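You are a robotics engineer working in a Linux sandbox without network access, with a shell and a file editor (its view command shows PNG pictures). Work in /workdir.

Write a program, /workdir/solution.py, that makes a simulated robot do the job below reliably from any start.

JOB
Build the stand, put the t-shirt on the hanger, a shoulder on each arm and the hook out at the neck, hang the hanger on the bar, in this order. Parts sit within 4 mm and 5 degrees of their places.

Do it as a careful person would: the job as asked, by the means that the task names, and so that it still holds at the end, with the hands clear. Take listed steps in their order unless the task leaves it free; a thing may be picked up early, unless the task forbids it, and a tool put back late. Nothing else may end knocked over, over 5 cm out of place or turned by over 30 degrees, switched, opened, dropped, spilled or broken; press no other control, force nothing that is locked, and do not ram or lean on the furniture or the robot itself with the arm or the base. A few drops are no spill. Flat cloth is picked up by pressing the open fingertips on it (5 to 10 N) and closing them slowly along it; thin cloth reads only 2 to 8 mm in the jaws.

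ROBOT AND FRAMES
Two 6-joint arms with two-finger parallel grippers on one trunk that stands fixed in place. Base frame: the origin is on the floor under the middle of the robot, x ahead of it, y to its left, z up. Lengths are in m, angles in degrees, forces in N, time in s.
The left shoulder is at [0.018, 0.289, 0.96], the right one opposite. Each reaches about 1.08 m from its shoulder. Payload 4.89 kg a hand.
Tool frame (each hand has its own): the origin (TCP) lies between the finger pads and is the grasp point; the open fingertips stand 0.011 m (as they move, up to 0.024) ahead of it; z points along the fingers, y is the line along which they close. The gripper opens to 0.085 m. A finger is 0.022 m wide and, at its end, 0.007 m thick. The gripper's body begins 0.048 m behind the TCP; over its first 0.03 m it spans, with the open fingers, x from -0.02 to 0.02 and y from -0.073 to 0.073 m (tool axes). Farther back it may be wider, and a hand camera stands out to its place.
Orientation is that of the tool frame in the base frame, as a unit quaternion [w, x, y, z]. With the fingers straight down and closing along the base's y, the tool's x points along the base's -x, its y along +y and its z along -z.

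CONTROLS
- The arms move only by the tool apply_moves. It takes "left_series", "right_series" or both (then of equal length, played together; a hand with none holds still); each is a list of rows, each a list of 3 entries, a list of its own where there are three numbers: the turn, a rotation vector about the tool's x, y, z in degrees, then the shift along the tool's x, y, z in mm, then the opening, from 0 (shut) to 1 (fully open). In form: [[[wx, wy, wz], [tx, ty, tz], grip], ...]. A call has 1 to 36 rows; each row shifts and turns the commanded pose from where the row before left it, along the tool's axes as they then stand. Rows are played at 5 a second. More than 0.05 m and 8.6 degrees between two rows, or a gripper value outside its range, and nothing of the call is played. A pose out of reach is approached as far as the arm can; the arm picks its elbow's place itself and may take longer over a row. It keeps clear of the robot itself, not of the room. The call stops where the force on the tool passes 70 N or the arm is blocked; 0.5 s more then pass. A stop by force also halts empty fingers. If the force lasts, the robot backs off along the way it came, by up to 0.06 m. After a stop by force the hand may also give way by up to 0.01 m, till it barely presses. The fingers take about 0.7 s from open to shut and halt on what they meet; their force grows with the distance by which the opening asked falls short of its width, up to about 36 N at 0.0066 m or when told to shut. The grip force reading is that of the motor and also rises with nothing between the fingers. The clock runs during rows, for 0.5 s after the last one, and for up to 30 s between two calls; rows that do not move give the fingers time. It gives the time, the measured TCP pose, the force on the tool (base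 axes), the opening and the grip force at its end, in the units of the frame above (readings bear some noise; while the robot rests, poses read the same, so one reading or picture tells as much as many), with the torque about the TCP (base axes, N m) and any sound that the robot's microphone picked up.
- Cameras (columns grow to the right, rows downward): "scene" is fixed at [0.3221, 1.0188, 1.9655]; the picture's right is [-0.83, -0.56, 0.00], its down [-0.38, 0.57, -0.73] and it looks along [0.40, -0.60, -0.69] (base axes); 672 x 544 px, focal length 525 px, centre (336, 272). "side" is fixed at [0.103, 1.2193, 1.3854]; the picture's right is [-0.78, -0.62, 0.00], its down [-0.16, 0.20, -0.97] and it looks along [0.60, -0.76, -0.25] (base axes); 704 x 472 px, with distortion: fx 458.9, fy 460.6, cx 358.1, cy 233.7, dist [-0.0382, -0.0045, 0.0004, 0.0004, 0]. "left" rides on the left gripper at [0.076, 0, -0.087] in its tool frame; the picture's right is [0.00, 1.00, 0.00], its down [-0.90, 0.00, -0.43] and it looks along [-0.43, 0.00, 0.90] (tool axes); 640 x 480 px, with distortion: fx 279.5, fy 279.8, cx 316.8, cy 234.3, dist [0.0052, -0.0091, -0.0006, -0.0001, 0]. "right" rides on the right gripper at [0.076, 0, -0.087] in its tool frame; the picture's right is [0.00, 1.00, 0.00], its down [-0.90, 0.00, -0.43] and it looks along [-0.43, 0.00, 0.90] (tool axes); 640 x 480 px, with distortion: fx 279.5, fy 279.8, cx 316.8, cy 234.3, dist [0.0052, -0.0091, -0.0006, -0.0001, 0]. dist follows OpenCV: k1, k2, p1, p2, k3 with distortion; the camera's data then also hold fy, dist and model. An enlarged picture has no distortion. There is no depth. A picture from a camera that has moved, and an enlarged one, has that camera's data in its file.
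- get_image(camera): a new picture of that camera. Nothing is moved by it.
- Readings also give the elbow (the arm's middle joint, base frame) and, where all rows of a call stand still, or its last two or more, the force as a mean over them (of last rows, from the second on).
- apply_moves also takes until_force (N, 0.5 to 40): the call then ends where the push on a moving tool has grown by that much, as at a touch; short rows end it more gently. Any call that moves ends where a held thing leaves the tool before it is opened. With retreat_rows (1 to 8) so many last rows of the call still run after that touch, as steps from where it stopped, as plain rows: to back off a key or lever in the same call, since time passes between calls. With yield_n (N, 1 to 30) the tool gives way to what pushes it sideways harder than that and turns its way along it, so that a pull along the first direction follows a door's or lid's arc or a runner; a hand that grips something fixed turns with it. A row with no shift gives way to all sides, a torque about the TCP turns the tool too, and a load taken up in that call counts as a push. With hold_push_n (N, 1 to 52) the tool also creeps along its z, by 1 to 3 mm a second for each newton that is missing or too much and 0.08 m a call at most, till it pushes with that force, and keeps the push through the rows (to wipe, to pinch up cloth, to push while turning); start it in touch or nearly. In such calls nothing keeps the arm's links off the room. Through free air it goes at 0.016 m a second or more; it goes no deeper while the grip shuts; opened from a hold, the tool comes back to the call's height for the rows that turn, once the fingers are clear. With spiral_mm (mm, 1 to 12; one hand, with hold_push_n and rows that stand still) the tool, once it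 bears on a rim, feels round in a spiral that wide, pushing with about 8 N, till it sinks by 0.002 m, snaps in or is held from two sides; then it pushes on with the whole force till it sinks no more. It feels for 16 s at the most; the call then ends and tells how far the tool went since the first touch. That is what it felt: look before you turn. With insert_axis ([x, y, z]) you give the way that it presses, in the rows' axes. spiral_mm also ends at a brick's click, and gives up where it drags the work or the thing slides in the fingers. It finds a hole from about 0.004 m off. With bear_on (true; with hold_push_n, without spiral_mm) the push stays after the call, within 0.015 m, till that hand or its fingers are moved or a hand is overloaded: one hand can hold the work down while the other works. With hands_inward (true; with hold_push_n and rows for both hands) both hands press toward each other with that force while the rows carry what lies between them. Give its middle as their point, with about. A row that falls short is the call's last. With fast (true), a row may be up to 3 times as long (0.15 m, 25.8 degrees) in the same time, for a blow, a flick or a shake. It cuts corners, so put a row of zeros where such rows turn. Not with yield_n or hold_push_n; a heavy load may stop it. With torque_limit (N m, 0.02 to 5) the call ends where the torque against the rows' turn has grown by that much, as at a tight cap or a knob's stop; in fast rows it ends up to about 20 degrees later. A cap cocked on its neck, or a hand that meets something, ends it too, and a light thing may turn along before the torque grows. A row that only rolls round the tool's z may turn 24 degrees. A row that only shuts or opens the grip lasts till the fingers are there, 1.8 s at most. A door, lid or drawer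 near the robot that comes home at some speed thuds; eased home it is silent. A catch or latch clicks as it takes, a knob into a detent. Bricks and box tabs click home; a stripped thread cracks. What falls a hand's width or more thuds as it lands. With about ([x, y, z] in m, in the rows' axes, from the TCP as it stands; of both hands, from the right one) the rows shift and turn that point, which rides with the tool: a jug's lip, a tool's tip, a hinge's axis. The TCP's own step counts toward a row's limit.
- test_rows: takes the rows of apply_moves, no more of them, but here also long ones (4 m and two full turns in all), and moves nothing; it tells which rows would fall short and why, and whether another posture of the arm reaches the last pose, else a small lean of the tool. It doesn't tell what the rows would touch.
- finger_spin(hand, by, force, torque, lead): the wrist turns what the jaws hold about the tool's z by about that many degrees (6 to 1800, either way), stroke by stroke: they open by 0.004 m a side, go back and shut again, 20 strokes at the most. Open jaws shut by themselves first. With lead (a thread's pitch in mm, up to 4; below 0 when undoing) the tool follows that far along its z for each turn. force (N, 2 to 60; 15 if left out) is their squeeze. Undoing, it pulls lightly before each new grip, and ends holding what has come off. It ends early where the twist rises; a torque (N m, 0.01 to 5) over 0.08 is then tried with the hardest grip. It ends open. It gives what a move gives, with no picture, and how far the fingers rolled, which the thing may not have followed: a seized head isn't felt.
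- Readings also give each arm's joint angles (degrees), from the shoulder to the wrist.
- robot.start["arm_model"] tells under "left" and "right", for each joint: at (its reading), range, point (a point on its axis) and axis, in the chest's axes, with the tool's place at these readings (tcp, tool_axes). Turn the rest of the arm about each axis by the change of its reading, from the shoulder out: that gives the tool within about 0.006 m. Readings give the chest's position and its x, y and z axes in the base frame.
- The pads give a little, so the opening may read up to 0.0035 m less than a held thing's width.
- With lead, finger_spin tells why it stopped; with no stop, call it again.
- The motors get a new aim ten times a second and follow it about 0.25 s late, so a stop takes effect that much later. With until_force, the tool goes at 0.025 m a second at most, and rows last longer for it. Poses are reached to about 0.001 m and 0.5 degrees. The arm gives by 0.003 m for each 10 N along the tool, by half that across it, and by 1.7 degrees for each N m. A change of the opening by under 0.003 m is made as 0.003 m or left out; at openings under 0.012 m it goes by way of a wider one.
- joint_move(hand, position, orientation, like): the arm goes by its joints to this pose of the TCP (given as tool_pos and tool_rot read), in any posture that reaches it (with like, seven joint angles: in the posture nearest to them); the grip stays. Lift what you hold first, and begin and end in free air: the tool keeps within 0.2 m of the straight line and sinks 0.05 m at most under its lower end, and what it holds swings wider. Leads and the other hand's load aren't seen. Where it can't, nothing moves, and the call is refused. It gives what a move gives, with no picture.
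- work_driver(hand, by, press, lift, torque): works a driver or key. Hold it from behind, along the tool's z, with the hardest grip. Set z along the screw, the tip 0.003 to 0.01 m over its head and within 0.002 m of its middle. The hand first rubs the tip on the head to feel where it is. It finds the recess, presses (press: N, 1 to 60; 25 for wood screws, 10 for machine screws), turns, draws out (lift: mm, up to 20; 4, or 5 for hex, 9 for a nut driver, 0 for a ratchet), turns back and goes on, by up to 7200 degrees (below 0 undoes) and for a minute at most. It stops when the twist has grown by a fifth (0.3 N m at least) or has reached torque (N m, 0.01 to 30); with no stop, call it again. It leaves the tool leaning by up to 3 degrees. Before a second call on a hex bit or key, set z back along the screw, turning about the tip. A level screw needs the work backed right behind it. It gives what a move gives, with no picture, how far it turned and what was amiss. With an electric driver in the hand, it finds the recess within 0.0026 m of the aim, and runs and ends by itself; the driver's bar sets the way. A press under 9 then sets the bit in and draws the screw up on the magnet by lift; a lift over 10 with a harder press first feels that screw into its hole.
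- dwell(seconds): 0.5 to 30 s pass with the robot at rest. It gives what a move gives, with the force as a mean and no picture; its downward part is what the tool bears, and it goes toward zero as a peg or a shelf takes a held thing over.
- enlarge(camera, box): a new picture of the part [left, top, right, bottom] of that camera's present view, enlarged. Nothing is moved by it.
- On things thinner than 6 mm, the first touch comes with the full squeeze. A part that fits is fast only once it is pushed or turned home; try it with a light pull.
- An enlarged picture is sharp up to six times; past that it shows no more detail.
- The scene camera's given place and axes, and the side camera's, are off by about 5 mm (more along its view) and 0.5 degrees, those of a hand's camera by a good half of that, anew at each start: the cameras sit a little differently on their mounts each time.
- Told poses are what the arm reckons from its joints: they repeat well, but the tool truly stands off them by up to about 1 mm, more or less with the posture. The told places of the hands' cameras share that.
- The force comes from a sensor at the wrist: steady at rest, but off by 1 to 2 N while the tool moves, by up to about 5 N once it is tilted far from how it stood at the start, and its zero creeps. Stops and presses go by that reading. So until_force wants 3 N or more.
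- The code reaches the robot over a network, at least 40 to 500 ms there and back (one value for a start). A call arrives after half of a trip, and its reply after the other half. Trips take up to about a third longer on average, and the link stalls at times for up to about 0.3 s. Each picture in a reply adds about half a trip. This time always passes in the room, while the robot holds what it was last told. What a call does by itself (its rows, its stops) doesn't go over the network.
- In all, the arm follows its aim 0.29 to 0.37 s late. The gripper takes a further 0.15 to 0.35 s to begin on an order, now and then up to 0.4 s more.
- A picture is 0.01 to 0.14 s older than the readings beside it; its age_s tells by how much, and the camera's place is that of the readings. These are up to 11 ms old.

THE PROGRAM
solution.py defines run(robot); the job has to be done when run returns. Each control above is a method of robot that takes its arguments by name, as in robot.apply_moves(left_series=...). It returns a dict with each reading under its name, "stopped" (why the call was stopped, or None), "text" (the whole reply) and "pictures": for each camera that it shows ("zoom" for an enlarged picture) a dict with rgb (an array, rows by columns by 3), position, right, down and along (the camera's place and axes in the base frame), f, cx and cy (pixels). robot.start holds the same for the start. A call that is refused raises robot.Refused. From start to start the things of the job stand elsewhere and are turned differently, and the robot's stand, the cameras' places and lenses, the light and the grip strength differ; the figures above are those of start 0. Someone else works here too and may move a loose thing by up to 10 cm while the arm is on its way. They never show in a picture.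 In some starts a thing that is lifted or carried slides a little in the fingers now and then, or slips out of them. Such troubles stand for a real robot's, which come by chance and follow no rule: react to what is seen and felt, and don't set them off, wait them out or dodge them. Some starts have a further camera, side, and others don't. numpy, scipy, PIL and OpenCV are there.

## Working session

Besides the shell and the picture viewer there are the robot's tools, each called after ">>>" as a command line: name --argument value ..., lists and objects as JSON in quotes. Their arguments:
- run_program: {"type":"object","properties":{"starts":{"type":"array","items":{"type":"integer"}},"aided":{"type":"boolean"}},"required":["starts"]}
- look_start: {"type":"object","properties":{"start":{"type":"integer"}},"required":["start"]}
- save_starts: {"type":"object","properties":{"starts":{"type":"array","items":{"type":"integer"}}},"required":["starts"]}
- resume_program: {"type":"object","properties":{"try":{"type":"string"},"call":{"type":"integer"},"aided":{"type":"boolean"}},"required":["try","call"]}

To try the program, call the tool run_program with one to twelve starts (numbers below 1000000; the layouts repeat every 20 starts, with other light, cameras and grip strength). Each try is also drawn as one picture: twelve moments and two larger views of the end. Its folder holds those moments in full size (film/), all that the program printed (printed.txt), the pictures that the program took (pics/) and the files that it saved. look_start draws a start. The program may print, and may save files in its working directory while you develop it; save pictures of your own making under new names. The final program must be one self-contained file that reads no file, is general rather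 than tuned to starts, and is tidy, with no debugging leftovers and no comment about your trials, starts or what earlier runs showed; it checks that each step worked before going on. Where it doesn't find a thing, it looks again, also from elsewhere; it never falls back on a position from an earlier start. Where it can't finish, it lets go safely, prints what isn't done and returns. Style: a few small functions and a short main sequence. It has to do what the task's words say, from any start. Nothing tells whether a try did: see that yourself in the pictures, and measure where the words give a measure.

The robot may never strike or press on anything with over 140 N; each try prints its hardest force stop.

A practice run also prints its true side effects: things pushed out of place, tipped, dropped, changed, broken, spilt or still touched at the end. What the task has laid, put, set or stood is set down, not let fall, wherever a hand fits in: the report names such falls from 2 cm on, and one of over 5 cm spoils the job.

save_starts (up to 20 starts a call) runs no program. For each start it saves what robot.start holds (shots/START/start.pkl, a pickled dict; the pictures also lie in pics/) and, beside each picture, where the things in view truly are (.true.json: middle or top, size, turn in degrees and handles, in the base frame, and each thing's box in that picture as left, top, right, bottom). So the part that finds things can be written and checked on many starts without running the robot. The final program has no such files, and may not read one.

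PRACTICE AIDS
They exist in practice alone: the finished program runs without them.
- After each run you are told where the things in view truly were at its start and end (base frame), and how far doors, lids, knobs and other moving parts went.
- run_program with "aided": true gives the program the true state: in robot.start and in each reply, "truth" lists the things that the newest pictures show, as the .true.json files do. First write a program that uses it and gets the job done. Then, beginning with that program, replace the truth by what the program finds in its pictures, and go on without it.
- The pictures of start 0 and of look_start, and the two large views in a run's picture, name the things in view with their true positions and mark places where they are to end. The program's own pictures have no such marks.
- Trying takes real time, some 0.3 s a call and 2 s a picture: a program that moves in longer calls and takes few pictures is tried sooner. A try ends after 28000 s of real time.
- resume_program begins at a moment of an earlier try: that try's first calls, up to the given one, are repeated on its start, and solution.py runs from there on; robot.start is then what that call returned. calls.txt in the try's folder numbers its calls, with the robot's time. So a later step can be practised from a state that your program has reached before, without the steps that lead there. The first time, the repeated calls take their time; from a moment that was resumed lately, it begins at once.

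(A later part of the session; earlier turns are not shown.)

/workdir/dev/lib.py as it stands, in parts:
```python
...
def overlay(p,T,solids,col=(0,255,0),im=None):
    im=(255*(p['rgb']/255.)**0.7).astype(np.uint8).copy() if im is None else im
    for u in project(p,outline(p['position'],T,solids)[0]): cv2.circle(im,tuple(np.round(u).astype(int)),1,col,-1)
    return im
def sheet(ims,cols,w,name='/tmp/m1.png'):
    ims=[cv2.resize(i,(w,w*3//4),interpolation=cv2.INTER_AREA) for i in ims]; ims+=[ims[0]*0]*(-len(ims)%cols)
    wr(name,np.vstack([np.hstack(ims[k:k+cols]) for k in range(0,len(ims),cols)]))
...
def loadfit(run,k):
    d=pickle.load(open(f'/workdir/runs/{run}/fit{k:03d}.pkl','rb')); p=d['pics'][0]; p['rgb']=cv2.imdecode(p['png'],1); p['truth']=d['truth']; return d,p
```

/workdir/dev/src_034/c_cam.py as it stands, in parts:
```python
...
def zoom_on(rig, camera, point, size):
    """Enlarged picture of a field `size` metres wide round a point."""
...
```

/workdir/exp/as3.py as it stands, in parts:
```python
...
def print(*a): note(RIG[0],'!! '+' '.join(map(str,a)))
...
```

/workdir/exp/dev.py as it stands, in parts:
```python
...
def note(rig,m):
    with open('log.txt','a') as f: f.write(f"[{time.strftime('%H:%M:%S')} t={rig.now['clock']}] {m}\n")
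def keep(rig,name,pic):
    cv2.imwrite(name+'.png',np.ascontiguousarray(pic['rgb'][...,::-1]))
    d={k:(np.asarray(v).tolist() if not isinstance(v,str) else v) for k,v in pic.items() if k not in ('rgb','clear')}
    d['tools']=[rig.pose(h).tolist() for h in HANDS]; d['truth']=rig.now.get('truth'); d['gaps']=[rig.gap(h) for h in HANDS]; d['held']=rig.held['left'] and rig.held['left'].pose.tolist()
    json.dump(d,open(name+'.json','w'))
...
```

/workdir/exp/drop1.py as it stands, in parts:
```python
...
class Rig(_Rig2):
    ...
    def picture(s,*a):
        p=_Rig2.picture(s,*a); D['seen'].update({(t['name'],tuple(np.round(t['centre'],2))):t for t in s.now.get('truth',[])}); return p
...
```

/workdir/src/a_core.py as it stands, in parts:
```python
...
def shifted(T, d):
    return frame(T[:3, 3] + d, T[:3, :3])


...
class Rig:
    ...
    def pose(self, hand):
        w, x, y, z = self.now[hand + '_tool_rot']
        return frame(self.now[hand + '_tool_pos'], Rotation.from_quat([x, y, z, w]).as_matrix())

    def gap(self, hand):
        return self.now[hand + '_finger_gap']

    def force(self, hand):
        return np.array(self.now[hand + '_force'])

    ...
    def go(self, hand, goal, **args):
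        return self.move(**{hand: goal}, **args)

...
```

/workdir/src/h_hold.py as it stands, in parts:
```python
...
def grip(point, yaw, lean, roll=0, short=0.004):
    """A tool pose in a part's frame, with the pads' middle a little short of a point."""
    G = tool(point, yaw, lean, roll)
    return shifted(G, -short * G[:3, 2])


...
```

```bash
cd /workdir; cut -c11-220 runs/035_start244/log.txt | sed -n 1,45p; echo; cut -c11-220 runs/035_start245/log.txt | sed -n 1,30p; ls runs/035_start244 | head -30
```

```text
t=122.6] DROP tube at [922,-240,1082] 
t=140.4]   landed tube[1083,-209,728]y-61t90 
t=161.4] pick right tube 0.97 err [-0,-1,0] y-73 t90 gap 0.0151 
t=194.0] OK 
t=257.2] DROP joiner at [833,-173,1144] 
t=276.1]   landed joiner[859,-183,740]y-170t77 
t=320.1] pick right joiner 0.87 err [4,1,-8] y-170 t77 gap 0.0232 
t=353.6] !! the joiner finds no seat; trying again 
t=380.2] !! the top of the right post is not seen where it should be; trying again 
t=380.2]   set down 
t=405.6] pick right joiner 0.93 err [-1,-1,0] y-78 t180 gap 0.0232 
t=417.6] !! the top of the right post is not seen where it should be; trying again 
t=433.6] !! the top of the right post is not seen where it should be; trying again 
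t=448.2] LOST the top of the right post is not seen where it should be surveys 3 
t=455.4]   set down 
t=491.3]   short 
t=491.3]   set down 
t=569.6]   set down 
t=683.7] DROP head at [659,25,1075] 
t=704.2]   landed joiner[721,-51,732]y-142t90 head[668,25,756]y-72t0 
t=721.9] pick right head 0.91 err [-0,0,0] y-72 t0 gap 0.0249 
t=771.8] OK 
t=792.3] pick left hanger 1.00 err [-1,-0,1] y-68 t90 gap 0.0067 
t=800.9] DROP hanger 
t=818.7]   landed hanger[617,133,722]y-67t90 
t=841.0] pick left hanger 1.00 err [-2,0,1] y-67 t90 gap 0.0064 
t=841.0] !! the left hand cannot reach [1.04 0.52 0.83]; trying again 
t=841.0] !! the hanger is not in sight; trying again 
t=841.0] !! the hanger is not in sight; trying again 
t=841.0] END Failed('the hanger is not in sight') 

t=233.5] DROP joiner at [854,-233,1136] 
t=253.3]   landed joiner[817,-185,739]y156t101 
t=272.4] pick right joiner 0.87 err [1,-1,-7] y156 t101 gap 0.0227 
t=319.0] !! the joiner finds no seat; trying again 
t=351.6] !! the top of the right post is not seen where it should be; trying again 
t=351.6]   set down 
t=382.1] pick right joiner 0.95 err [-1,-0,0] y151 t90 gap 0.0227 
t=383.7]    stop stopped in row 4 (right hand): the held thing left the tool; the commanded pose is now the measured one [] 
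t=383.7] !! the right hand did not get there: stopped in row 4 (right hand): the held thing left the tool; the commanded pose is now the measured one; trying again 
t=423.6] pick right joiner 0.93 err [-2,0,0] y92 t180 gap 0.0235 
t=440.1] !! the top of the right post is not seen where it should be; trying again 
t=460.6] LOST the top of the right post is not seen where it should be surveys 3 
t=467.8]   set down 
t=504.3]   short 
t=504.3]   set down 
t=540.3] DROP tube at [696,-36,1035] 
t=558.9]   landed tube[757,15,728]y146t90 joiner[688,-1,758]y100t180 head[746,-37,732]y-36t90 knob[696,-195,732]y-106t85 
t=568.7]   not at its place: tube [0,-1,0] y146 t90 found 1 
t=585.1] pick left tube 0.77 err [24,33,0] y146 t90 gap 0.016 
t=602.1] !! the tube is not seen where it should be; trying again 
t=638.6] !! the tube is not seen where it should be; trying again 
t=638.6]   set down 
t=664.8]   not at its place: tube [-15,39,0] y-159 t90 found 1 
t=680.4] pick left tube 0.96 err [1,-0,0] y-159 t90 gap 0.0155 
t=712.6] OK 
t=737.0] DROP hook at [639,63,926] 
t=757.4]   landed hook[657,128,730]y11t82 
t=779.2] pick right hook 0.81 err [-4,0,0] y11 t82 gap 0.014 
calls.txt
film
film.png
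fit001.pkl
fit002.pkl
fit003.pkl
fit004.pkl
fit005.pkl
fit006.pkl
fit007.pkl
fit008.pkl
fit009.pkl
fit010.pkl
fit011.pkl
fit012.pkl
fit013.pkl
fit014.pkl
fit015.pkl
fit016.pkl
fit017.pkl
fit018.pkl
fit019.pkl
fit020.pkl
fit021.pkl
fit022.pkl
fit023.pkl
fit024.pkl
fit025.pkl
fit026.pkl
fit027.pkl
```

```bash
cd /workdir; cat exp/dev.py exp/as3.py; cat dev/lib.py
```

```text
import time, json
np.set_printoptions(precision=4, suppress=True, linewidth=200)
def truth(rig,name): return [t for t in rig.now.get('truth',[]) if t['name']==name]
def note(rig,m):
    with open('log.txt','a') as f: f.write(f"[{time.strftime('%H:%M:%S')} t={rig.now['clock']}] {m}\n")
def keep(rig,name,pic):
    cv2.imwrite(name+'.png',np.ascontiguousarray(pic['rgb'][...,::-1]))
    d={k:(np.asarray(v).tolist() if not isinstance(v,str) else v) for k,v in pic.items() if k not in ('rgb','clear')}
    d['tools']=[rig.pose(h).tolist() for h in HANDS]; d['truth']=rig.now.get('truth'); d['gaps']=[rig.gap(h) for h in HANDS]; d['held']=rig.held['left'] and rig.held['left'].pose.tolist()
    json.dump(d,open(name+'.json','w'))
def layout(rig):
    b=[t for t in rig.robot.start['truth'] if t['name']=='rail base'][0]['centre']
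    L=[(.857,.092),(.846,-.191),(.882,-.073),(.856,.036),(.903,.053),(.908,-.017),(.947,-.068),(.906,-.087),(.899,-.039),(.915,-.058),(.913,-.038),(.901,-.022),(.888,.003),(.927,-.067),(.897,.083),(.926,-.033),(.915,.01),(.91,-.022),(.916,-.052),(.939,-.061)]
    return int(np.argmin(np.linalg.norm(np.array(L)-b[:2],axis=1)))
EDGE=[.464,.468,.568,.528,.52,.524,.568,.552,.528,.572,.508,.528,.536,.56,.524,.524,.512,.524,.512,.57]
def looking(target, distance, yaw, lean, roll=0, up=0):
    """tool pose whose camera has the target `up` degrees above its axis"""
    T=tool([0,0,0],yaw,lean,roll); a=np.radians(25.5+up)
    T[:3,3]=np.array(target)-T[:3,:3]@(LENS+distance*np.array([-np.sin(a),0,np.cos(a)]))
    return T
NAMES={'joiner':'tube joiner','hook':'side hook','head':'post head','knob':'end knob','tube':'steel tube','bar':'top bar','hanger':'hanger'}
MID={'joiner':[0,0,.038],'hook':[.025,0,.0115],'head':[0,0,.036],'knob':[0,0,.016],'tube':[0,0,.1675],'bar':[0,0,.008],'hanger':[0,0,-.024]}
import pickle
COUNT=[0]; RIG=[]; FITS=[]
def mm(v,d=0): return ','.join(f'{x:.{d}f}' for x in np.ravel(v)*1000)
def nearest(rig,kind,T):
    c=placed(T,MID[kind]); ts=truth(rig,NAMES[kind])
    if not ts: return 'unseen'
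    t=min(ts,key=lambda t:np.linalg.norm(c-t['centre'])); return f"[{mm(c-t['centre'])}] y{t['yaw']:.0f} t{t['tilt']}"
_ef=edge_fit
def edge_fit(pic,T,solids,shifts,turns=(),trust=0.01):
    pics=[pic]; s,R=_ef(pic,T,solids,shifts,turns,trust); rig=RIG[0]; COUNT[0]+=1
    if 'DRY' not in globals(): pickle.dump(dict(pics=[{**{k:v for k,v in p.items() if k not in('rgb','clear')},'png':cv2.imencode('.jpg',p['rgb'],[1,96])[1]} for p in pics],T=T,solids=solids,shifts=shifts,turns=turns,R=R,score=s,truth=rig.now.get('truth'),
            tools=[rig.pose(h) for h in HANDS],held={h:p and (p.kind,p.pose) for h,p in rig.held.items()}),open(f'fit{COUNT[0]:03d}.pkl','wb'))
    FITS.append((f'#{COUNT[0]}:' if not FITS else '')+f'{s*100:.0f}')
    if solids[0] is SOLIDS['hook'][0] and len(turns): note(rig,f"  hook yaw {yaw_of(R[:3,0]):.1f} want {yaw_of(T[:3,0]):.1f} {nearest(rig,'hook',R)}")
    return s,R
_note=note
def note(rig,m): _note(rig,m+' '+' '.join(FITS)); FITS.clear()
_cp=compare
def compare(rig,hand,post,joint,end,views=2):
    m,e=_cp(rig,hand,post,joint,end,views); note(rig,f'  mouth [{mm(m-on_post(rig,post,joint.mouth),1)}] end [{mm((e-end)[:3,3],1)}] {angle_between(e,end):.1f}deg'); return m,e
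_in=inspect
def inspect(rig,hand,part):
    r=_in(rig,hand,part)
    if not any(np.linalg.norm(p.middle-part.middle)<0.025 for p in r):
        note(rig,f'  not at its place: {part.kind} {nearest(rig,part.kind,part.pose)} found {len(r)}'); keep(rig,f"miss{rig.now['clock']:.0f}",zoom_on(rig,hand,part.middle,0.9 if part.kind in LONG else 0.18))
    return r
_pk=pick
def pick(rig,hand,part,P,G):
    m=f'pick {hand} {part.kind} {part.score:.2f} err {nearest(rig,part.kind,part.pose)}'
    try: return _pk(rig,hand,part,P,G)
    finally: note(rig,m+f' gap {rig.gap(hand)}')
_fi=feel_in
def feel_in(place,depth=0.01,force=4):
    rig=RIG[0]; hs=[]; t0=rig.torque('left')
    def pl(o,**how):
        h=place(o,**how)
        if 'options' in how: hs.append(h)
        return h
    try: return _fi(pl,depth,force)
    finally: note(rig,f"  pecks {mm(hs,1)}"+(f" dT {rig.torque('left')-t0}" if depth==0.007 else ''))
_lg=let_go
def let_go(rig,hand,away=None):
    if rig.held[hand] and (away is None or rig.held[hand].kind=='knob'): FITS.append(f"home z {held_pose(rig,hand)[2,3]:.4f} F {rig.force(hand)}")
    _lg(rig,hand,away)
_mo=mount
def mount(rig,hand,joint):
    _mo(rig,hand,joint)
    if 'truth' in rig.now: rig.picture('scene')
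    note(rig,f'== {hand} {joint.kind} '+nearest(rig,joint.kind,frame(on_post(rig,hand,joint.seat),turn(Z,90*SIDE[hand]))))
_ca=calibrate
def calibrate(rig,hand): _ca(rig,hand); note(rig,f"cal {mm(rig.mounts[hand],1)}")
_tr=travel
def travel(rig,hand,goal,opening=None,rest=0):
    try: _tr(rig,hand,goal,opening,rest)
    except Failed:
        note(rig,f"travel {hand} to {goal[:3,3]} {joints_for(hand,goal)} at {rig.joints(hand)}: {rig.now.get('text','')[:300]!r}"); raise
def print(*a): note(RIG[0],'!! '+' '.join(map(str,a)))
_Rig=Rig
class Rig(_Rig):
    def __init__(s,robot): _Rig.__init__(s,robot); RIG[:]=[s]
    def call(s,name,**a):
        r=_Rig.call(s,name,**a)
        if r.get('stopped') and 'until_force' not in a or 'heard' in r.get('text',''): note(s,f"   stop {str(r.get('stopped'))[:110]} {[l for l in r['text'].splitlines() if 'heard' in l]}")
        return r
import glob
for f in sorted(glob.glob('/workdir/src/[a-y]_*.py')): exec(compile(open(f).read(),f,'exec'))
import json, pickle, os, sys, time
np.set_printoptions(precision=4,suppress=True,linewidth=180)
def loadpic(path):
    p=json.load(open(path[:-4]+'.json')); p={k:(np.array(v) if isinstance(v,list) else v) for k,v in p.items()}
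    p['rgb']=cv2.imread(path)[...,::-1].copy(); return p
def wr(name,im,gamma=1):
    im=np.asarray(im)
    if im.dtype==bool: im=im*255
    if gamma!=1: im=255*(im/255.)**gamma
    im=np.clip(im,0,255).astype(np.uint8)
    cv2.imwrite(name,im[...,::-1] if im.ndim==3 else im)
def ortho(pic,centre,size,z,px=0.0005,yaw=0):
    """top view: image up = +x (rotated by yaw), image left = +y"""
    nx,ny=int(size[0]/px),int(size[1]/px)
    i,j=np.mgrid[:nx,:ny]
    P=np.array([centre[0],centre[1],z])+((nx/2-i)*px)[...,None]*heading(yaw)+((ny/2-j)*px)[...,None]*heading(yaw+90)
    uv=project(pic,P).astype(np.float32)
    return cv2.remap(pic['rgb'],uv[...,0],uv[...,1],cv2.INTER_CUBIC)
def loadrun(path,hand=None):
    p=json.load(open(path[:-4]+'.json')); tr=p.pop('truth'); p={k:(np.array(v) if isinstance(v,list) else v) for k,v in p.items()}
    p['rgb']=cv2.imread(path)[...,::-1].copy(); p['truth']=tr
    k=int(np.argmin([np.linalg.norm(placed(T,LENS)-p['position']) for T in p['tools']])); p['tool']=p['tools'][k]; p['hand']=HANDS[k]
    p['clear']=clear_of(p,carried(p['tool'],np.vstack([HAND_BALLS[[2,5,6,7]],finger_balls(p.get('gaps',[0.085]*2)[k])]))); return p
def tr(p,name): return [t for t in p['truth'] if t['name']==name]
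NAMES={'joiner':'tube joiner','hook':'side hook','head':'post head','knob':'end knob','tube':'steel tube','bar':'top bar'}
def alltruth(pics):
    return list({(t['name'],tuple(t['centre'])):t for p in pics for t in p['truth']}.values())
def overlay(p,T,solids,col=(0,255,0),im=None):
    im=(255*(p['rgb']/255.)**0.7).astype(np.uint8).copy() if im is None else im
    for u in project(p,outline(p['position'],T,solids)[0]): cv2.circle(im,tuple(np.round(u).astype(int)),1,col,-1)
    return im
def sheet(ims,cols,w,name='/tmp/m1.png'):
    ims=[cv2.resize(i,(w,w*3//4),interpolation=cv2.INTER_AREA) for i in ims]; ims+=[ims[0]*0]*(-len(ims)%cols)
    wr(name,np.vstack([np.hstack(ims[k:k+cols]) for k in range(0,len(ims),cols)]))
def loadraw(path,gap=0.085):
    """a picture from a run's pics/ folder"""
    p=loadpic(path); y=p['right']; z=unit(0.903*p['along']-0.43*p['down']); R=np.column_stack([np.cross(y,z),y,z]); p['tool']=frame(p['position']-R@LENS,R)
    p['clear']=clear_of(p,carried(p['tool'],np.vstack([HAND_BALLS[[2,5,6,7]],finger_balls(gap)]))); return p
def loadfit(run,k):
    d=pickle.load(open(f'/workdir/runs/{run}/fit{k:03d}.pkl','rb')); p=d['pics'][0]; p['rgb']=cv2.imdecode(p['png'],1); p['truth']=d['truth']; return d,p
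```

```bash
cd /workdir; awk '{print}' runs/035_start244/calls.txt | awk -F'[ =]' '1' | sed -n 1,3p; grep -n "" runs/035_start244/calls.txt | awk '$0 ~ / 3[2-8][0-9]\.[0-9]/' | cut -c1-230; ls runs/035_start244/*.png | head -20; python3 - <<'E'
exec(open('dev/lib.py').read())
for k in range(40,110):
    try: d,p=loadfit('035_start244',k)
    except: break
    if d['T'][1,3]<-0.1 and d['T'][2,3]>1: print(k,d['T'][:3,3],d['R'][:3,3],round(d['score'],2),len(d['solids']),d['solids'][0][2],[ (t['name'][-6:],t['centre'],t['tilt']) for t in d['truth'] if t['name'] in('steel tube','tube joiner') and t['centre'][2]>0.8 and t['centre'][1]<0])
E
```

```text
1 1.5 s apply_moves
2 1.6 s enlarge
3 2.9 s apply_moves
143:143 320.1 s apply_moves
144:144 324.6 s apply_moves
145:145 326.1 s apply_moves
146:146 326.2 s enlarge
147:147 330.2 s apply_moves
148:148 330.4 s enlarge
149:149 331.9 s apply_moves
150:150 332.0 s enlarge
151:151 333.1 s apply_moves
152:152 333.2 s enlarge
153:153 334.8 s apply_moves
154:154 338.7 s apply_moves
155:155 340.2 s apply_moves
156:156 343.6 s apply_moves
157:157 344.8 s apply_moves
158:158 346.4 s apply_moves
159:159 347.9 s apply_moves
160:160 350.6 s apply_moves
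161:161 352.3 s apply_moves
162:162 353.6 s apply_moves
163:163 356.9 s apply_moves
164:164 360.1 s apply_moves
165:165 360.2 s get_image
166:166 363.2 s apply_moves
167:167 363.3 s get_image
168:168 365.1 s apply_moves
169:169 372.5 s apply_moves
170:170 374.0 s apply_moves
171:171 374.1 s enlarge
172:172 378.4 s apply_moves
173:173 378.5 s enlarge
174:174 380.2 s apply_moves
175:175 384.1 s apply_moves
176:176 386.8 s apply_moves
177:177 388.1 s apply_moves
runs/035_start244/film.png
runs/035_start244/lost448.png
40 [ 0.9047 -0.1473  1.0648] [ 0.9046 -0.1473  1.0647] 0.81 1 0.008 [('l tube', [0.905, -0.147, 0.899], 180), ('joiner', [0.909, -0.146, 1.137], 170)]
41 [ 0.9046 -0.1478  1.1001] [ 0.9049 -0.148   1.1   ] 0.96 1 0.0125 [('l tube', [0.905, -0.147, 0.899], 180), ('joiner', [0.909, -0.146, 1.137], 170)]
42 [ 0.9047 -0.1481  1.1001] [ 0.9041 -0.1482  1.1   ] 0.86 1 0.0125 [('l tube', [0.905, -0.147, 0.899], 180), ('joiner', [0.909, -0.146, 1.137], 170)]
43 [ 0.9042 -0.1482  1.1002] [ 0.9044 -0.1482  1.1004] 0.95 1 0.0125 [('l tube', [0.905, -0.147, 0.899], 180), ('joiner', [0.909, -0.146, 1.137], 170)]
44 [ 0.9042 -0.1482  1.1002] [ 0.9041 -0.1481  1.0999] 0.89 1 0.0125 [('l tube', [0.905, -0.147, 0.899], 180), ('joiner', [0.909, -0.146, 1.137], 170)]
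45 [ 0.9052 -0.1475  1.067 ] [ 0.884  -0.1698  1.0702] 0.13 1 0.008 [('joiner', [0.911, -0.146, 1.139], 172)]
46 [ 0.8875 -0.1692  1.0666] [ 0.8898 -0.1686  1.0631] 0.35 1 0.008 [('joiner', [0.911, -0.146, 1.139], 172)]
47 [ 0.8901 -0.1686  1.0633] [ 0.8908 -0.1706  1.0633] 0.23 1 0.008 [('joiner', [0.911, -0.146, 1.139], 172)]
48 [ 0.8901 -0.1686  1.0633] [ 0.8856 -0.1705  1.0624] 0.42 1 0.008 [('joiner', [0.911, -0.146, 1.139], 172)]
50 [ 0.9052 -0.1475  1.067 ] [ 0.8965 -0.1656  1.0663] 0.17 1 0.008 [('joiner', [0.906, -0.147, 1.14], 180)]
51 [ 0.896  -0.1656  1.0668] [ 0.8961 -0.1655  1.066 ] 0.33 1 0.008 [('joiner', [0.906, -0.147, 1.14], 180)]
52 [ 0.8962 -0.1655  1.0661] [ 0.8964 -0.1656  1.0663] 0.24 1 0.008 [('joiner', [0.906, -0.147, 1.14], 180)]
53 [ 0.8962 -0.1655  1.0661] [ 0.8926 -0.167   1.0653] 0.43 1 0.008 [('joiner', [0.906, -0.147, 1.14], 180)]
54 [ 0.9052 -0.1475  1.067 ] [ 0.8981 -0.1756  1.0675] 0.16 1 0.008 [('joiner', [0.905, -0.147, 1.14], 180)]
55 [ 0.8987 -0.1756  1.0668] [ 0.9011 -0.1749  1.058 ] 0.31 1 0.008 [('joiner', [0.905, -0.147, 1.14], 180)]
56 [ 0.9027 -0.175   1.0596] [ 0.9051 -0.1801  1.0603] 0.44 1 0.008 [('joiner', [0.905, -0.147, 1.14], 180)]
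57 [ 0.9027 -0.175   1.0596] [ 0.9068 -0.1727  1.0589] 0.45 1 0.008 [('joiner', [0.905, -0.147, 1.14], 180)]
58 [ 0.9052 -0.1471  1.1021] [ 0.9051 -0.147   1.102 ] 0.97 1 0.0125 [('joiner', [0.905, -0.147, 1.14], 180)]
59 [ 0.9051 -0.147   1.102 ] [ 0.9054 -0.1469  1.1017] 0.94 1 0.0125 [('joiner', [0.905, -0.147, 1.14], 180)]
60 [ 0.9054 -0.1469  1.1018] [ 0.9054 -0.1469  1.1017] 0.97 1 0.0125 [('joiner', [0.905, -0.147, 1.14], 180)]
61 [ 0.9054 -0.1469  1.1018] [ 0.905  -0.1468  1.1012] 0.96 1 0.0125 [('joiner', [0.905, -0.147, 1.14], 180)]
62 [ 0.9052 -0.1475  1.067 ] [ 0.9329 -0.1475  1.0682] 0.19 1 0.008 [('joiner', [0.91, -0.18, 1.129], 180)]
63 [ 0.9335 -0.1472  1.0678] [ 0.9373 -0.144   1.0614] 0.16 1 0.008 [('joiner', [0.91, -0.18, 1.129], 180)]
64 [ 0.9383 -0.1442  1.0626] [ 0.9395 -0.1444  1.0638] 0.3 1 0.008 [('joiner', [0.91, -0.18, 1.129], 180)]
65 [ 0.9383 -0.1442  1.0626] [ 0.9374 -0.144   1.0615] 0.27 1 0.008 [('joiner', [0.91, -0.18, 1.129], 180)]
66 [ 0.9052 -0.1475  1.067 ] [ 0.8985 -0.1754  1.0656] 0.16 1 0.008 [('joiner', [0.904, -0.148, 1.141], 180)]
67 [ 0.8973 -0.1755  1.0668] [ 0.897  -0.1755  1.0666] 0.2 1 0.008 [('joiner', [0.904, -0.148, 1.141], 180)]
68 [ 0.8972 -0.1755  1.0667] [ 0.9    -0.1802  1.0681] 0.41 1 0.008 [('joiner', [0.904, -0.148, 1.141], 180)]
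69 [ 0.8972 -0.1755  1.0667] [ 0.8944 -0.1749  1.0628] 0.29 1 0.008 [('joiner', [0.904, -0.148, 1.141], 180)]
```

View /workdir/runs/035_start244/lost448.png

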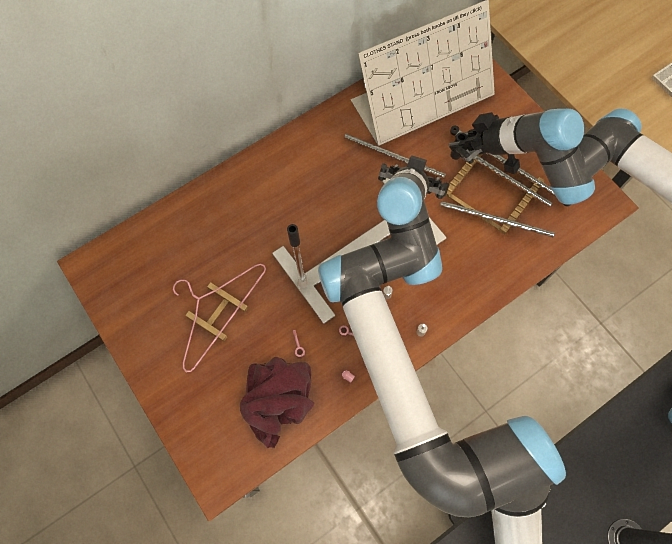

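```bash
cd /workdir; python3 - <<'E'
exec(open('dev/lib.py').read())
def show(run,a,b):
  print(run)
  for k in range(a,b):
    try: d,p=loadfit(run,k)
    except: break
    if d['T'][1,3]<-0.1 and d['T'][2,3]>1 and d['solids'][0][2]==0.0125: print(k,d['T'][:3,2],d['R'][:3,2],round(d['score'],2),[ (t['centre'],t['tilt']) for t in d['truth'] if t['name'] in('tube joiner') and t['centre'][2]>0.8 and t['centre'][1]<0], d['tools'][1][:3,2])
show('035_start244',15,45)
E
```

```text
035_start244
33 [-0.0007 -0.0026  1.    ] [ 0.004  -0.017   0.9998] 0.8 [([0.898, -0.15, 1.142], 167)] [ 0.6102  0.197  -0.7674]
34 [-0.0007 -0.0026  1.    ] [0.0948 0.0448 0.9945] 0.62 [([0.898, -0.15, 1.142], 167)] [ 0.6102  0.197  -0.7674]
35 [-0.0007 -0.0026  1.    ] [ 0.0015 -0.0093  1.    ] 0.9 [([0.898, -0.15, 1.142], 167)] [ 0.6102  0.197  -0.7674]
36 [-0.0007 -0.0026  1.    ] [0.0933 0.044  0.9947] 0.72 [([0.898, -0.15, 1.142], 167)] [ 0.6102  0.197  -0.7674]
41 [ 0.0004 -0.0014  1.    ] [ 0.0011 -0.0037  1.    ] 0.96 [([0.909, -0.146, 1.137], 170)] [ 0.6554  0.2086 -0.7259]
42 [ 0.0004 -0.0014  1.    ] [0.093  0.0515 0.9943] 0.86 [([0.909, -0.146, 1.137], 170)] [ 0.6554  0.2086 -0.7259]
43 [ 0.0004 -0.0014  1.    ] [ 0.001  -0.0032  1.    ] 0.95 [([0.909, -0.146, 1.137], 170)] [ 0.6554  0.2086 -0.7259]
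44 [ 0.0004 -0.0014  1.    ] [0.093  0.0515 0.9943] 0.89 [([0.909, -0.146, 1.137], 170)] [ 0.6554  0.2086 -0.7259]
```

```bash
cd /workdir; cut -c11-220 runs/035_start247/log.txt | sed -n 1,22p; ls runs/035_start247/*.png; python3 - <<'E'
exec(open('dev/lib.py').read())
def show(run,a,b):
  print(run); last=None
  for k in range(a,b):
    try: d,p=loadfit(run,k)
    except: break
    s=[ (t['name'][-6:],t['centre'],t['tilt']) for t in d['truth'] if t['name'] in('tube joiner','steel tube') and t['centre'][2]>0.8]
    if len(d['turns']) and k%2==0: print(k,d['R'][:3,3],d['R'][:2,2],round(d['score'],2),d['solids'][0][2],s if s!=last else '')
    if len(d['turns']) and k%2==0: last=s
show('035_start247',1,90)
E
```

```text
t=49.8] DROP tube at [858,-201,1005] 
t=67.9]   landed tube[809,-87,736]y-75t93 
t=87.9] pick right tube 0.97 err [-2,2,0] y-71 t90 gap 0.0152 
t=139.2] OK 
t=227.8] !! the part does not go in; trying again 
t=271.9] !! the tube finds no seat; trying again 
t=324.5] !! the tube finds no seat; trying again 
t=324.5]   set down 
t=370.5] !! no tube is to be had; trying again 
t=428.5] !! no tube is to be had; trying again 
t=466.7] LOST something is in the way to the tube surveys 3 
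t=606.5] DROP hook at [703,60,967] 
t=625.3]   landed tube[775,-224,728]y-36t90 hook[793,83,728]y-7t173 
t=645.7] pick right hook 0.90 err [-2,-3,2] y-7 t173 gap 0.0272 
t=713.9] OK 
t=798.8] pick left hanger 1.00 err [-1,1,1] y-88 t90 gap 0.0064 
t=813.9] DROP hanger 
t=833.0]   landed hanger[309,110,26]y-91t76 hanger[310,110,25]y-91t76 
t=833.0] END Lost() 
runs/035_start247/film.png
runs/035_start247/lost467.png
runs/035_start247/miss343.png
runs/035_start247/miss349.png
runs/035_start247/miss355.png
runs/035_start247/miss361.png
runs/035_start247/miss367.png
runs/035_start247/miss398.png
runs/035_start247/miss404.png
runs/035_start247/miss410.png
runs/035_start247/miss416.png
runs/035_start247/miss422.png
035_start247
4 [0.9096 0.1126 0.7801] [ 0.0002 -0.0012] 0.81 0.00845 [('l tube', [0.906, 0.115, 0.985], 180)]
6 [0.9096 0.1126 0.7801] [ 0.0002 -0.0013] 0.89 0.00845 
8 [0.9059 0.1137 0.8163] [-0.0008  0.0056] 0.73 0.008 
10 [0.9059 0.1139 0.8163] [ 0.     -0.0002] 0.74 0.008 
12 [ 0.9019 -0.2874  0.7813] [0.0026 0.0055] 0.86 0.00845 [('l tube', [0.893, -0.287, 0.985], 0), ('l tube', [0.91, 0.113, 0.899], 180)]
14 [ 0.9019 -0.2874  0.7813] [0.002  0.0042] 0.91 0.00845 
16 [ 0.8943 -0.2874  0.8175] [-0.0054 -0.0053] 0.83 0.008 
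18 [ 0.8943 -0.2874  0.8175] [-0.0077 -0.0103] 0.87 0.008 
20 [ 0.9017 -0.2875  0.7815] [0.0006 0.0013] 0.88 0.00845 [('l tube', [0.902, -0.286, 0.983], 0), ('l tube', [0.91, 0.113, 0.899], 180)]
22 [ 0.9017 -0.2876  0.7814] [0. 0.] 0.92 0.00845 
24 [ 0.8999 -0.2866  0.8165] [0.0009 0.0005] 0.81 0.008 
26 [ 0.8999 -0.2866  0.8165] [-0.0001 -0.0019] 0.84 0.008 
28 [ 0.9008 -0.286   0.7827] [0.0001 0.0004] 0.88 0.00845 [('l tube', [0.889, -0.288, 0.983], 3), ('l tube', [0.91, 0.113, 0.899], 180)]
30 [ 0.9008 -0.286   0.7828] [0. 0.] 0.88 0.00845 
32 [ 0.8911 -0.2859  0.8173] [ 0.0033 -0.002 ] 0.82 0.008 
34 [ 0.8913 -0.2855  0.8171] [ 0.0006 -0.0089] 0.82 0.008 
36 [ 0.9011 -0.2861  0.7825] [-0.0018 -0.0041] 0.9 0.00845 [('l tube', [0.893, -0.288, 0.983], 5), ('l tube', [0.91, 0.113, 0.899], 180)]
38 [ 0.9012 -0.2859  0.7825] [-0.0015 -0.0034] 0.91 0.00845 
40 [ 0.9065 -0.2889  0.8166] [-0.0043 -0.0128] 0.78 0.008 
42 [ 0.9065 -0.2889  0.8166] [-0.0042 -0.0128] 0.84 0.008 
44 [ 0.901  -0.2858  0.7827] [-0.0005 -0.0011] 0.88 0.00845 [('l tube', [0.893, -0.283, 0.984], 3), ('l tube', [0.91, 0.113, 0.899], 180)]
46 [ 0.9011 -0.2856  0.7828] [-0.0016 -0.0035] 0.9 0.00845 
48 [ 0.9002 -0.2862  0.8179] [0.0105 0.0174] 0.83 0.008 
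50 [ 0.9002 -0.2861  0.8178] [0.0083 0.0126] 0.84 0.008 
52 [0.9093 0.1136 1.0669] [-0.0022 -0.0064] 0.86 0.008 [('joiner', [0.911, 0.113, 1.139], 0), ('l tube', [0.91, 0.113, 0.899], 180)]
54 [0.9113 0.113  1.0647] [-0.0029 -0.0082] 0.89 0.008 
56 [0.9101 0.1126 1.1019] [ 0.     -0.0047] 0.95 0.0125 
58 [0.9109 0.1123 1.1013] [-0.0011 -0.0078] 0.95 0.0125 
60 [0.9078 0.1099 1.1079] [ 0.0035 -0.0025] 0.85 0.00845 [('l tube', [0.902, 0.116, 1.313], 3), ('joiner', [0.911, 0.113, 1.07], 0), ('l tube', [0.91, 0.113, 0.899], 180)]
62 [0.91   0.1131 1.1058] [ 0.0038 -0.0026] 0.88 0.00845 
64 [0.8964 0.1263 1.1418] [ 0.0513 -0.0341] 0.66 0.008 
66 [0.8926 0.1198 1.1448] [ 0.047 -0.031] 0.78 0.008 
68 [0.9077 0.1097 1.1078] [-0.0071  0.0047] 0.85 0.00845 [('l tube', [0.914, 0.112, 1.309], 1), ('joiner', [0.911, 0.113, 1.07], 0), ('l tube', [0.91, 0.113, 0.899], 180)]
70 [0.9099 0.113  1.1057] [-0.0035  0.0023] 0.88 0.00845 
72 [0.911  0.1147 1.1398] [ 0.0205 -0.0157] 0.78 0.008 
74 [0.9102 0.1133 1.1405] [ 0.0133 -0.0109] 0.8 0.008 
76 [0.909  0.1116 1.408 ] [ 0.0018 -0.0042] 0.67 0.008 [('l tube', [0.911, 0.113, 1.24], 0), ('joiner', [0.911, 0.113, 1.07], 0), ('l tube', [0.91, 0.113, 0.899], 180)]
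78 [0.9127 0.1136 1.4064] [-0.005   0.0115] 0.64 0.008 
80 [0.9098 0.1139 1.4425] [-0.003   0.0096] 0.76 0.0135 
82 [0.9114 0.1145 1.4424] [-0.0026  0.0087] 0.77 0.0135 
84 [0.9102 0.1139 1.408 ] [-0.0001 -0.0002] 0.71 0.008 [('l tube', [0.91, 0.114, 1.24], 0), ('joiner', [0.911, 0.113, 1.07], 0), ('l tube', [0.91, 0.113, 0.899], 180)]
86 [0.9097 0.1142 1.4071] [-0.0003 -0.0009] 0.71 0.008 
88 [0.9106 0.1126 1.4434] [-0.0031  0.0011] 0.86 0.0125 
```

```bash
cd /workdir; python3 - <<'E'
exec(open('dev/lib.py').read())
ims=[]
for k in (19,20,27,28,43,44):
    d,p=loadfit('035_start247',k); ims.append(overlay(p,d['R'],d['solids']))
sheet(ims,3,520)
E
awk '$2>139 && $2<326' runs/035_start247/calls.txt | awk '{printf "%s:%s ", $1,$2}' ; sed -n 1,30p runs/035_start247/printed.txt
```

```text
61:139.2 62:139.4 63:143.2 64:147.1 65:147.2 66:156.0 67:160.3 68:161.7 69:163.6 70:169.3 71:171.0 72:176.5 73:176.7 74:179.1 75:179.3 76:181.0 77:183.2 78:183.3 79:185.6 80:185.7 81:187.5 82:192.8 83:194.4 84:196.8 85:197.8 86:198.9 87:201.1 88:202.2 89:203.3 90:205.6 91:206.7 92:207.8 93:210.2 94:211.2 95:212.3 96:214.7 97:215.7 98:216.8 99:219.1 100:220.2 101:221.3 102:223.6 103:224.7 104:226.4 105:227.8 106:228.9 107:230.6 108:236.1 109:236.2 110:239.9 111:240.1 112:241.8 113:245.6 114:245.8 115:249.3 116:249.5 117:251.2 118:256.7 119:258.3 120:261.6 121:262.8 122:264.6 123:266.2 124:268.6 125:270.4 126:271.9 127:275.0 128:277.7 129:277.9 130:280.4 131:280.5 132:282.5 133:289.4 134:291.1 135:296.6 136:296.8 137:300.3 138:300.4 139:302.2 140:307.7 141:309.3 142:312.6 143:314.3 144:316.4 145:317.9 146:320.8 147:323.1 148:324.5 
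```

View /tmp/m1.png

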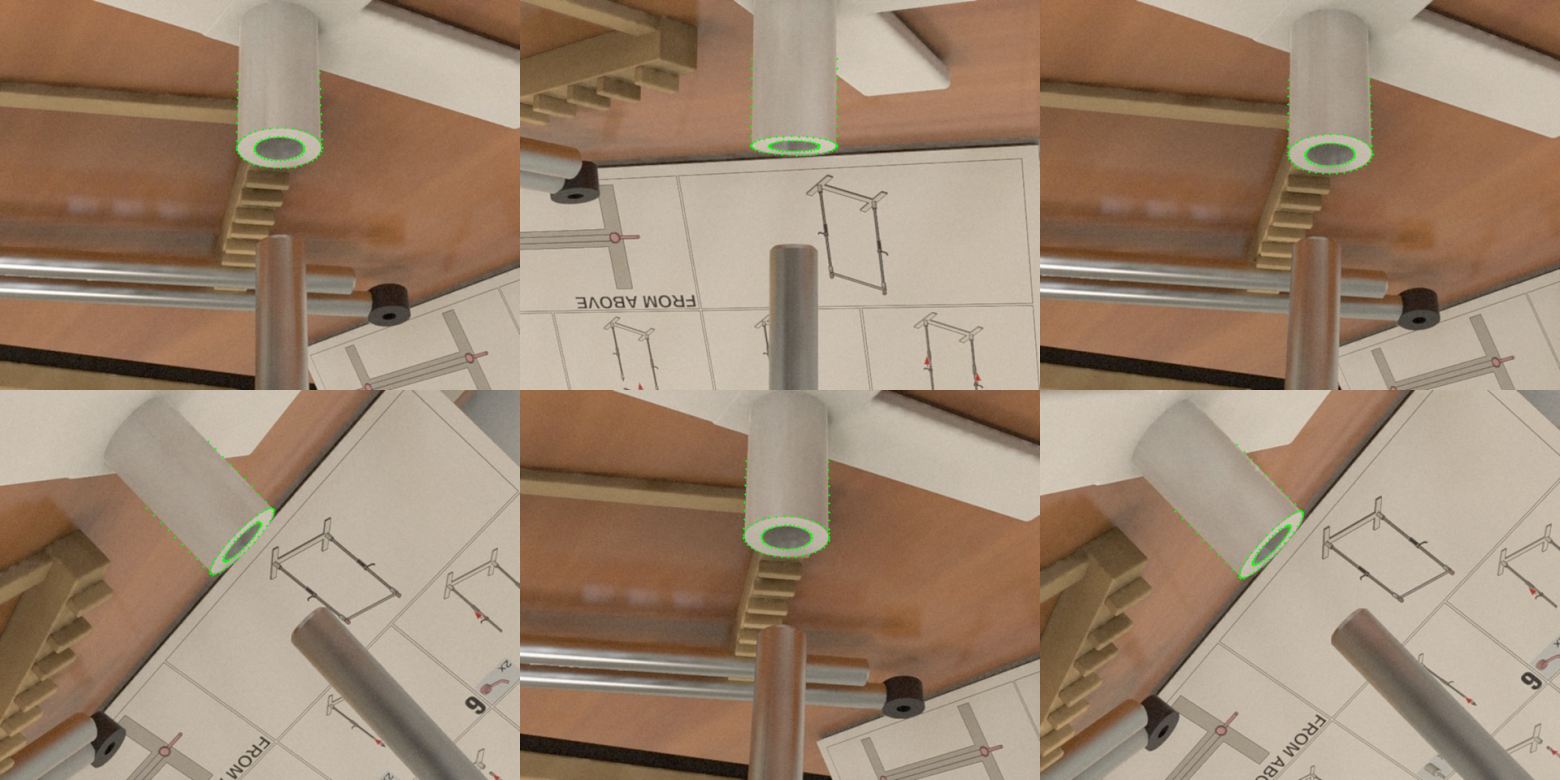

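```bash
cd /workdir; cat > exp/r247.py <<'E'
def run(robot):
    rig=Rig(robot); rig.grip['right']=0
    def st(m):
        rig.picture('scene'); ts=[(t['name'],t['centre'],t['tilt']) for t in rig.now['truth'] if t['name']=='steel tube' and t['centre'][1]<0 and t['centre'][2]>0.8 or t['name']=='rail base']
        note(rig,f"{m} tcp {rig.pose('right')[:3,3]} z {rig.pose('right')[:3,2]} x {rig.pose('right')[:3,0]} F {rig.force('right')} gap {rig.gap('right')} {ts}")
    st('start'); note(rig,rig.now['text'][:600])
    T=rig.pose('right')
    keep(rig,'a',rig.picture('scene',[330,100,560,290]))
    keep(rig,'b',zoom_on(rig,'right',np.array([0.9017,-0.2876,0.785]),0.1))
    for k in range(1,5):
        rig.go('right',shifted(rig.pose('right'),-0.002*Z)); st(k)
E
./build.sh exp/dev.py exp/r247.py; cat build.sh
```

```text
#!/bin/bash
# usage: build.sh exp.py  -> solution.py = src/*.py + exp
cd /workdir; cat src/[a-y]_*.py > solution.py; echo >> solution.py; echo >> solution.py; cat "$@" >> solution.py; python3 -m py_compile solution.py
```

>>> resume_program --try "035_start247" --call 84 --aided true

```text
start 247: the program crashed; ended at 197 s after 2 calls; force stops 0; side effects: cr tube3 is still touched; picture: runs/036_start247/film.png
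truly, at the start (base frame, m): rail base middle [0.906, -0.087, 0.751], turned -91.0 degrees; steel tube middle [0.848, -0.406, 0.746], turned -72.0 degrees; steel tube middle [0.875, -0.486, 0.746], turned -72.0 degrees; tube joiner middle [0.691, -0.111, 0.758], turned 82.0 degrees; side hook middle [0.691, 0.234, 0.731], turned 100.0 degrees; post head middle [0.629, 0.164, 0.756], turned 148.0 degrees; steel tube middle [0.861, -0.446, 0.746], turned -72.0 degrees; steel tube middle [0.888, -0.525, 0.746], turned -72.0 degrees; tube joiner middle [0.634, -0.219, 0.758], turned 113.0 degrees; side hook middle [0.686, 0.077, 0.731], turned -143.0 degrees; post head middle [0.677, 0.006, 0.756], turned 97.0 degrees; top bar middle [0.901, -0.565, 0.746], turned 18.0 degrees; end knob middle [0.826, 0.212, 0.732], turned 62.0 degrees; end knob middle [0.635, -0.288, 0.732], turned -77.0 degrees; t-shirt middle [0.729, 0.39, 0.755], its own corners (two of the hem, then the upper outer ends) [[0.696, 0.373, 0.734], [0.662, 0.402, 0.721], [0.707, 0.345, 0.721], [0.642, 0.457, 0.721]], the middle of its top edge [0.771, 0.405, 0.722], 15% lying open; hanger middle [0.991, 0.378, 0.742], turned -88.0 degrees
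truly, at the end (base frame, m): rail base middle [0.906, -0.087, 0.751], turned -91.0 degrees; steel tube middle [0.809, -0.087, 0.736], turned -75.0 degrees; steel tube middle [0.898, -0.288, 0.949], turned 109.0 degrees; tube joiner middle [0.69, -0.108, 0.758], turned 85.0 degrees; side hook middle [0.691, 0.234, 0.731], turned 100.0 degrees; post head middle [0.629, 0.164, 0.756], turned 148.0 degrees; steel tube middle [0.91, 0.113, 0.899], turned -24.0 degrees; steel tube middle [0.889, -0.525, 0.746], turned -72.0 degrees; tube joiner middle [0.634, -0.219, 0.758], turned 113.0 degrees; side hook middle [0.686, 0.077, 0.731], turned -143.0 degrees; post head middle [0.677, 0.006, 0.756], turned 97.0 degrees; top bar middle [0.902, -0.564, 0.746], turned 18.0 degrees; end knob middle [0.826, 0.212, 0.732], turned 62.0 degrees; end knob middle [0.635, -0.288, 0.732], turned -77.0 degrees; t-shirt middle [0.729, 0.39, 0.755], its own corners (two of the hem, then the upper outer ends) [[0.696, 0.373, 0.734], [0.662, 0.402, 0.721], [0.707, 0.345, 0.721], [0.642, 0.457, 0.721]], the middle of its top edge [0.771, 0.405, 0.722], 15% lying open; hanger middle [0.991, 0.378, 0.742], turned -88.0 degrees
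Traceback (most recent call last):
  File "solution.py", line 2052, in run
    keep(rig,'b',zoom_on(rig,'right',np.array([0.9017,-0.2876,0.785]),0.1))
                 ~~~~~~~^^^^^^^^^^^^^^^^^^^^^^^^^^^^^^^^^^^^^^^^^^^^^^^^^^
  File "solution.py", line 314, in zoom_on
    pic = camera_at(rig, camera, rig.pose(camera)) if camera in HANDS else rig.robot.start['pictures'][camera]
          ~~~~~~~~~^^^^^^^^^^^^^^^^^^^^^^^^^^^^^^^
  File "solution.py", line 302, in camera_at
    return dict(rig.robot.start['pictures'][hand], position=T[:3, 3] + R @ LENS, right=R @ Y,
                ~~~~~~~~~~~~~~~~~~~~~~~~~~~^^^^^^
KeyError: 'right'
```

```bash
cd /workdir; cat runs/036_start247/log.txt | cut -c1-700; cat src/c_cam.py
```

```text
[01:08:26 t=196.8] start tcp [ 0.8947 -0.2892  0.9076] z [ 0.8809  0.1307 -0.4548] x [-0.4473 -0.0836 -0.8905] F [-2.9  2.  -0.2] gap 0.0156 [('rail base', [0.906, -0.087, 0.751], 0), ('steel tube', [0.898, -0.289, 0.949], 3)]
[01:08:26 t=196.8] taken


# ---------------------------------------------------------------- cameras

LENS = np.array([0.076, 0.0, -0.087])


def axes_of(pic):
    return np.array([pic['right'], pic['down'], pic['along']], float)


def lens_of(pic):
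    K = np.array([[pic['f'], 0, pic['cx']], [0, pic.get('fy', pic['f']), pic['cy']], [0, 0, 1.0]])
    return K, np.array(pic.get('dist', np.zeros(5)), float)


def project(pic, points):
    """Pixel coordinates (pixel centres at whole numbers) of points in the base frame."""
    c = (np.asarray(points, float) - pic['position']) @ axes_of(pic).T
    K, (k1, k2, p1, p2, k3) = lens_of(pic)
    depth = np.maximum(c[..., 2], 1e-4)
    x, y = c[..., 0] / depth, c[..., 1] / depth
    r2 = np.minimum(x * x + y * y, 3.0)
    gain = 1 + r2 * (k1 + r2 * (k2 + r2 * k3))
    u = x * gain + 2 * p1 * x * y + p2 * (r2 + 2 * x * x)
    v = y * gain + p1 * (r2 + 2 * y * y) + 2 * p2 * x * y
    return np.stack([K[0, 0] * u + K[0, 2], K[1, 1] * v + K[1, 2]], -1) - 0.5


def rays(pic, pixels):
    pixels = np.asarray(pixels, float)
    flat = cv2.undistortPoints(pixels.reshape(-1, 1, 2) + 0.5, *lens_of(pic)).reshape(-1, 2)
    d = np.column_stack([flat, np.ones(len(flat))]) @ axes_of(pic)
    return (d / np.linalg.norm(d, axis=1, keepdims=True)).reshape(pixels.shape[:-1] + (3,))


def on_level(pic, pixels, z):
    d = rays(pic, pixels)
    return pic['position'] + d * ((z - pic['position'][2]) / d[..., 2:])


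def camera_at(rig, hand, T):
    R = T[:3, :3]
    return dict(rig.robot.start['pictures'][hand], position=T[:3, 3] + R @ LENS, right=R @ Y,
                down=R @ [-0.903, 0, -0.43], along=R @ [-0.43, 0, 0.903])


def in_view(pic, point):
    """Whether a hand camera shows a point, and not behind the gripper's body."""
    u, v = project(pic, point)
    return bool(25 < u < 615 and 25 < v < 350)


def zoom_on(rig, camera, point, size):
    """Enlarged picture of a field `size` metres wide round a point."""
    pic = camera_at(rig, camera, rig.pose(camera)) if camera in HANDS else rig.robot.start['pictures'][camera]
    full = np.array(pic['rgb'].shape[1::-1])
    half = full / 2 * np.clip(size * pic['f'] / np.linalg.norm(point - pic['position']) / full[0], 1 / 6, 1)
    middle = np.clip(project(pic, point), half, full - half)
    return rig.picture(camera, np.round(np.r_[middle - half, middle + half]))


def sighting(target, distance, yaw, lean, roll=0, off=5):
    """Tool pose whose camera sees a target along a heading and lean, `off` degrees aside of the fingers' line."""
    R = tool(target, yaw, lean, roll)[:3, :3]
    return frame(target - distance * R[:, 2] - R @ turn(Y, off) @ LENS, R @ turn(Y, off))


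def clear_of(pic, balls):
    """1 where none of the balls covers the picture."""
    mask = np.ones(pic['rgb'].shape[:2], np.float32)
    for ball in balls:
        towards = ball[:3] - pic['position']
        if towards @ pic['along'] > ball[3]:
            rim = project(pic, ball[:3] + (ball[3] + 0.003) * spokes(towards, 12))
            cv2.fillConvexPoly(mask, np.clip(rim, -9999, 9999).astype(np.int32), 0)
    return mask
```

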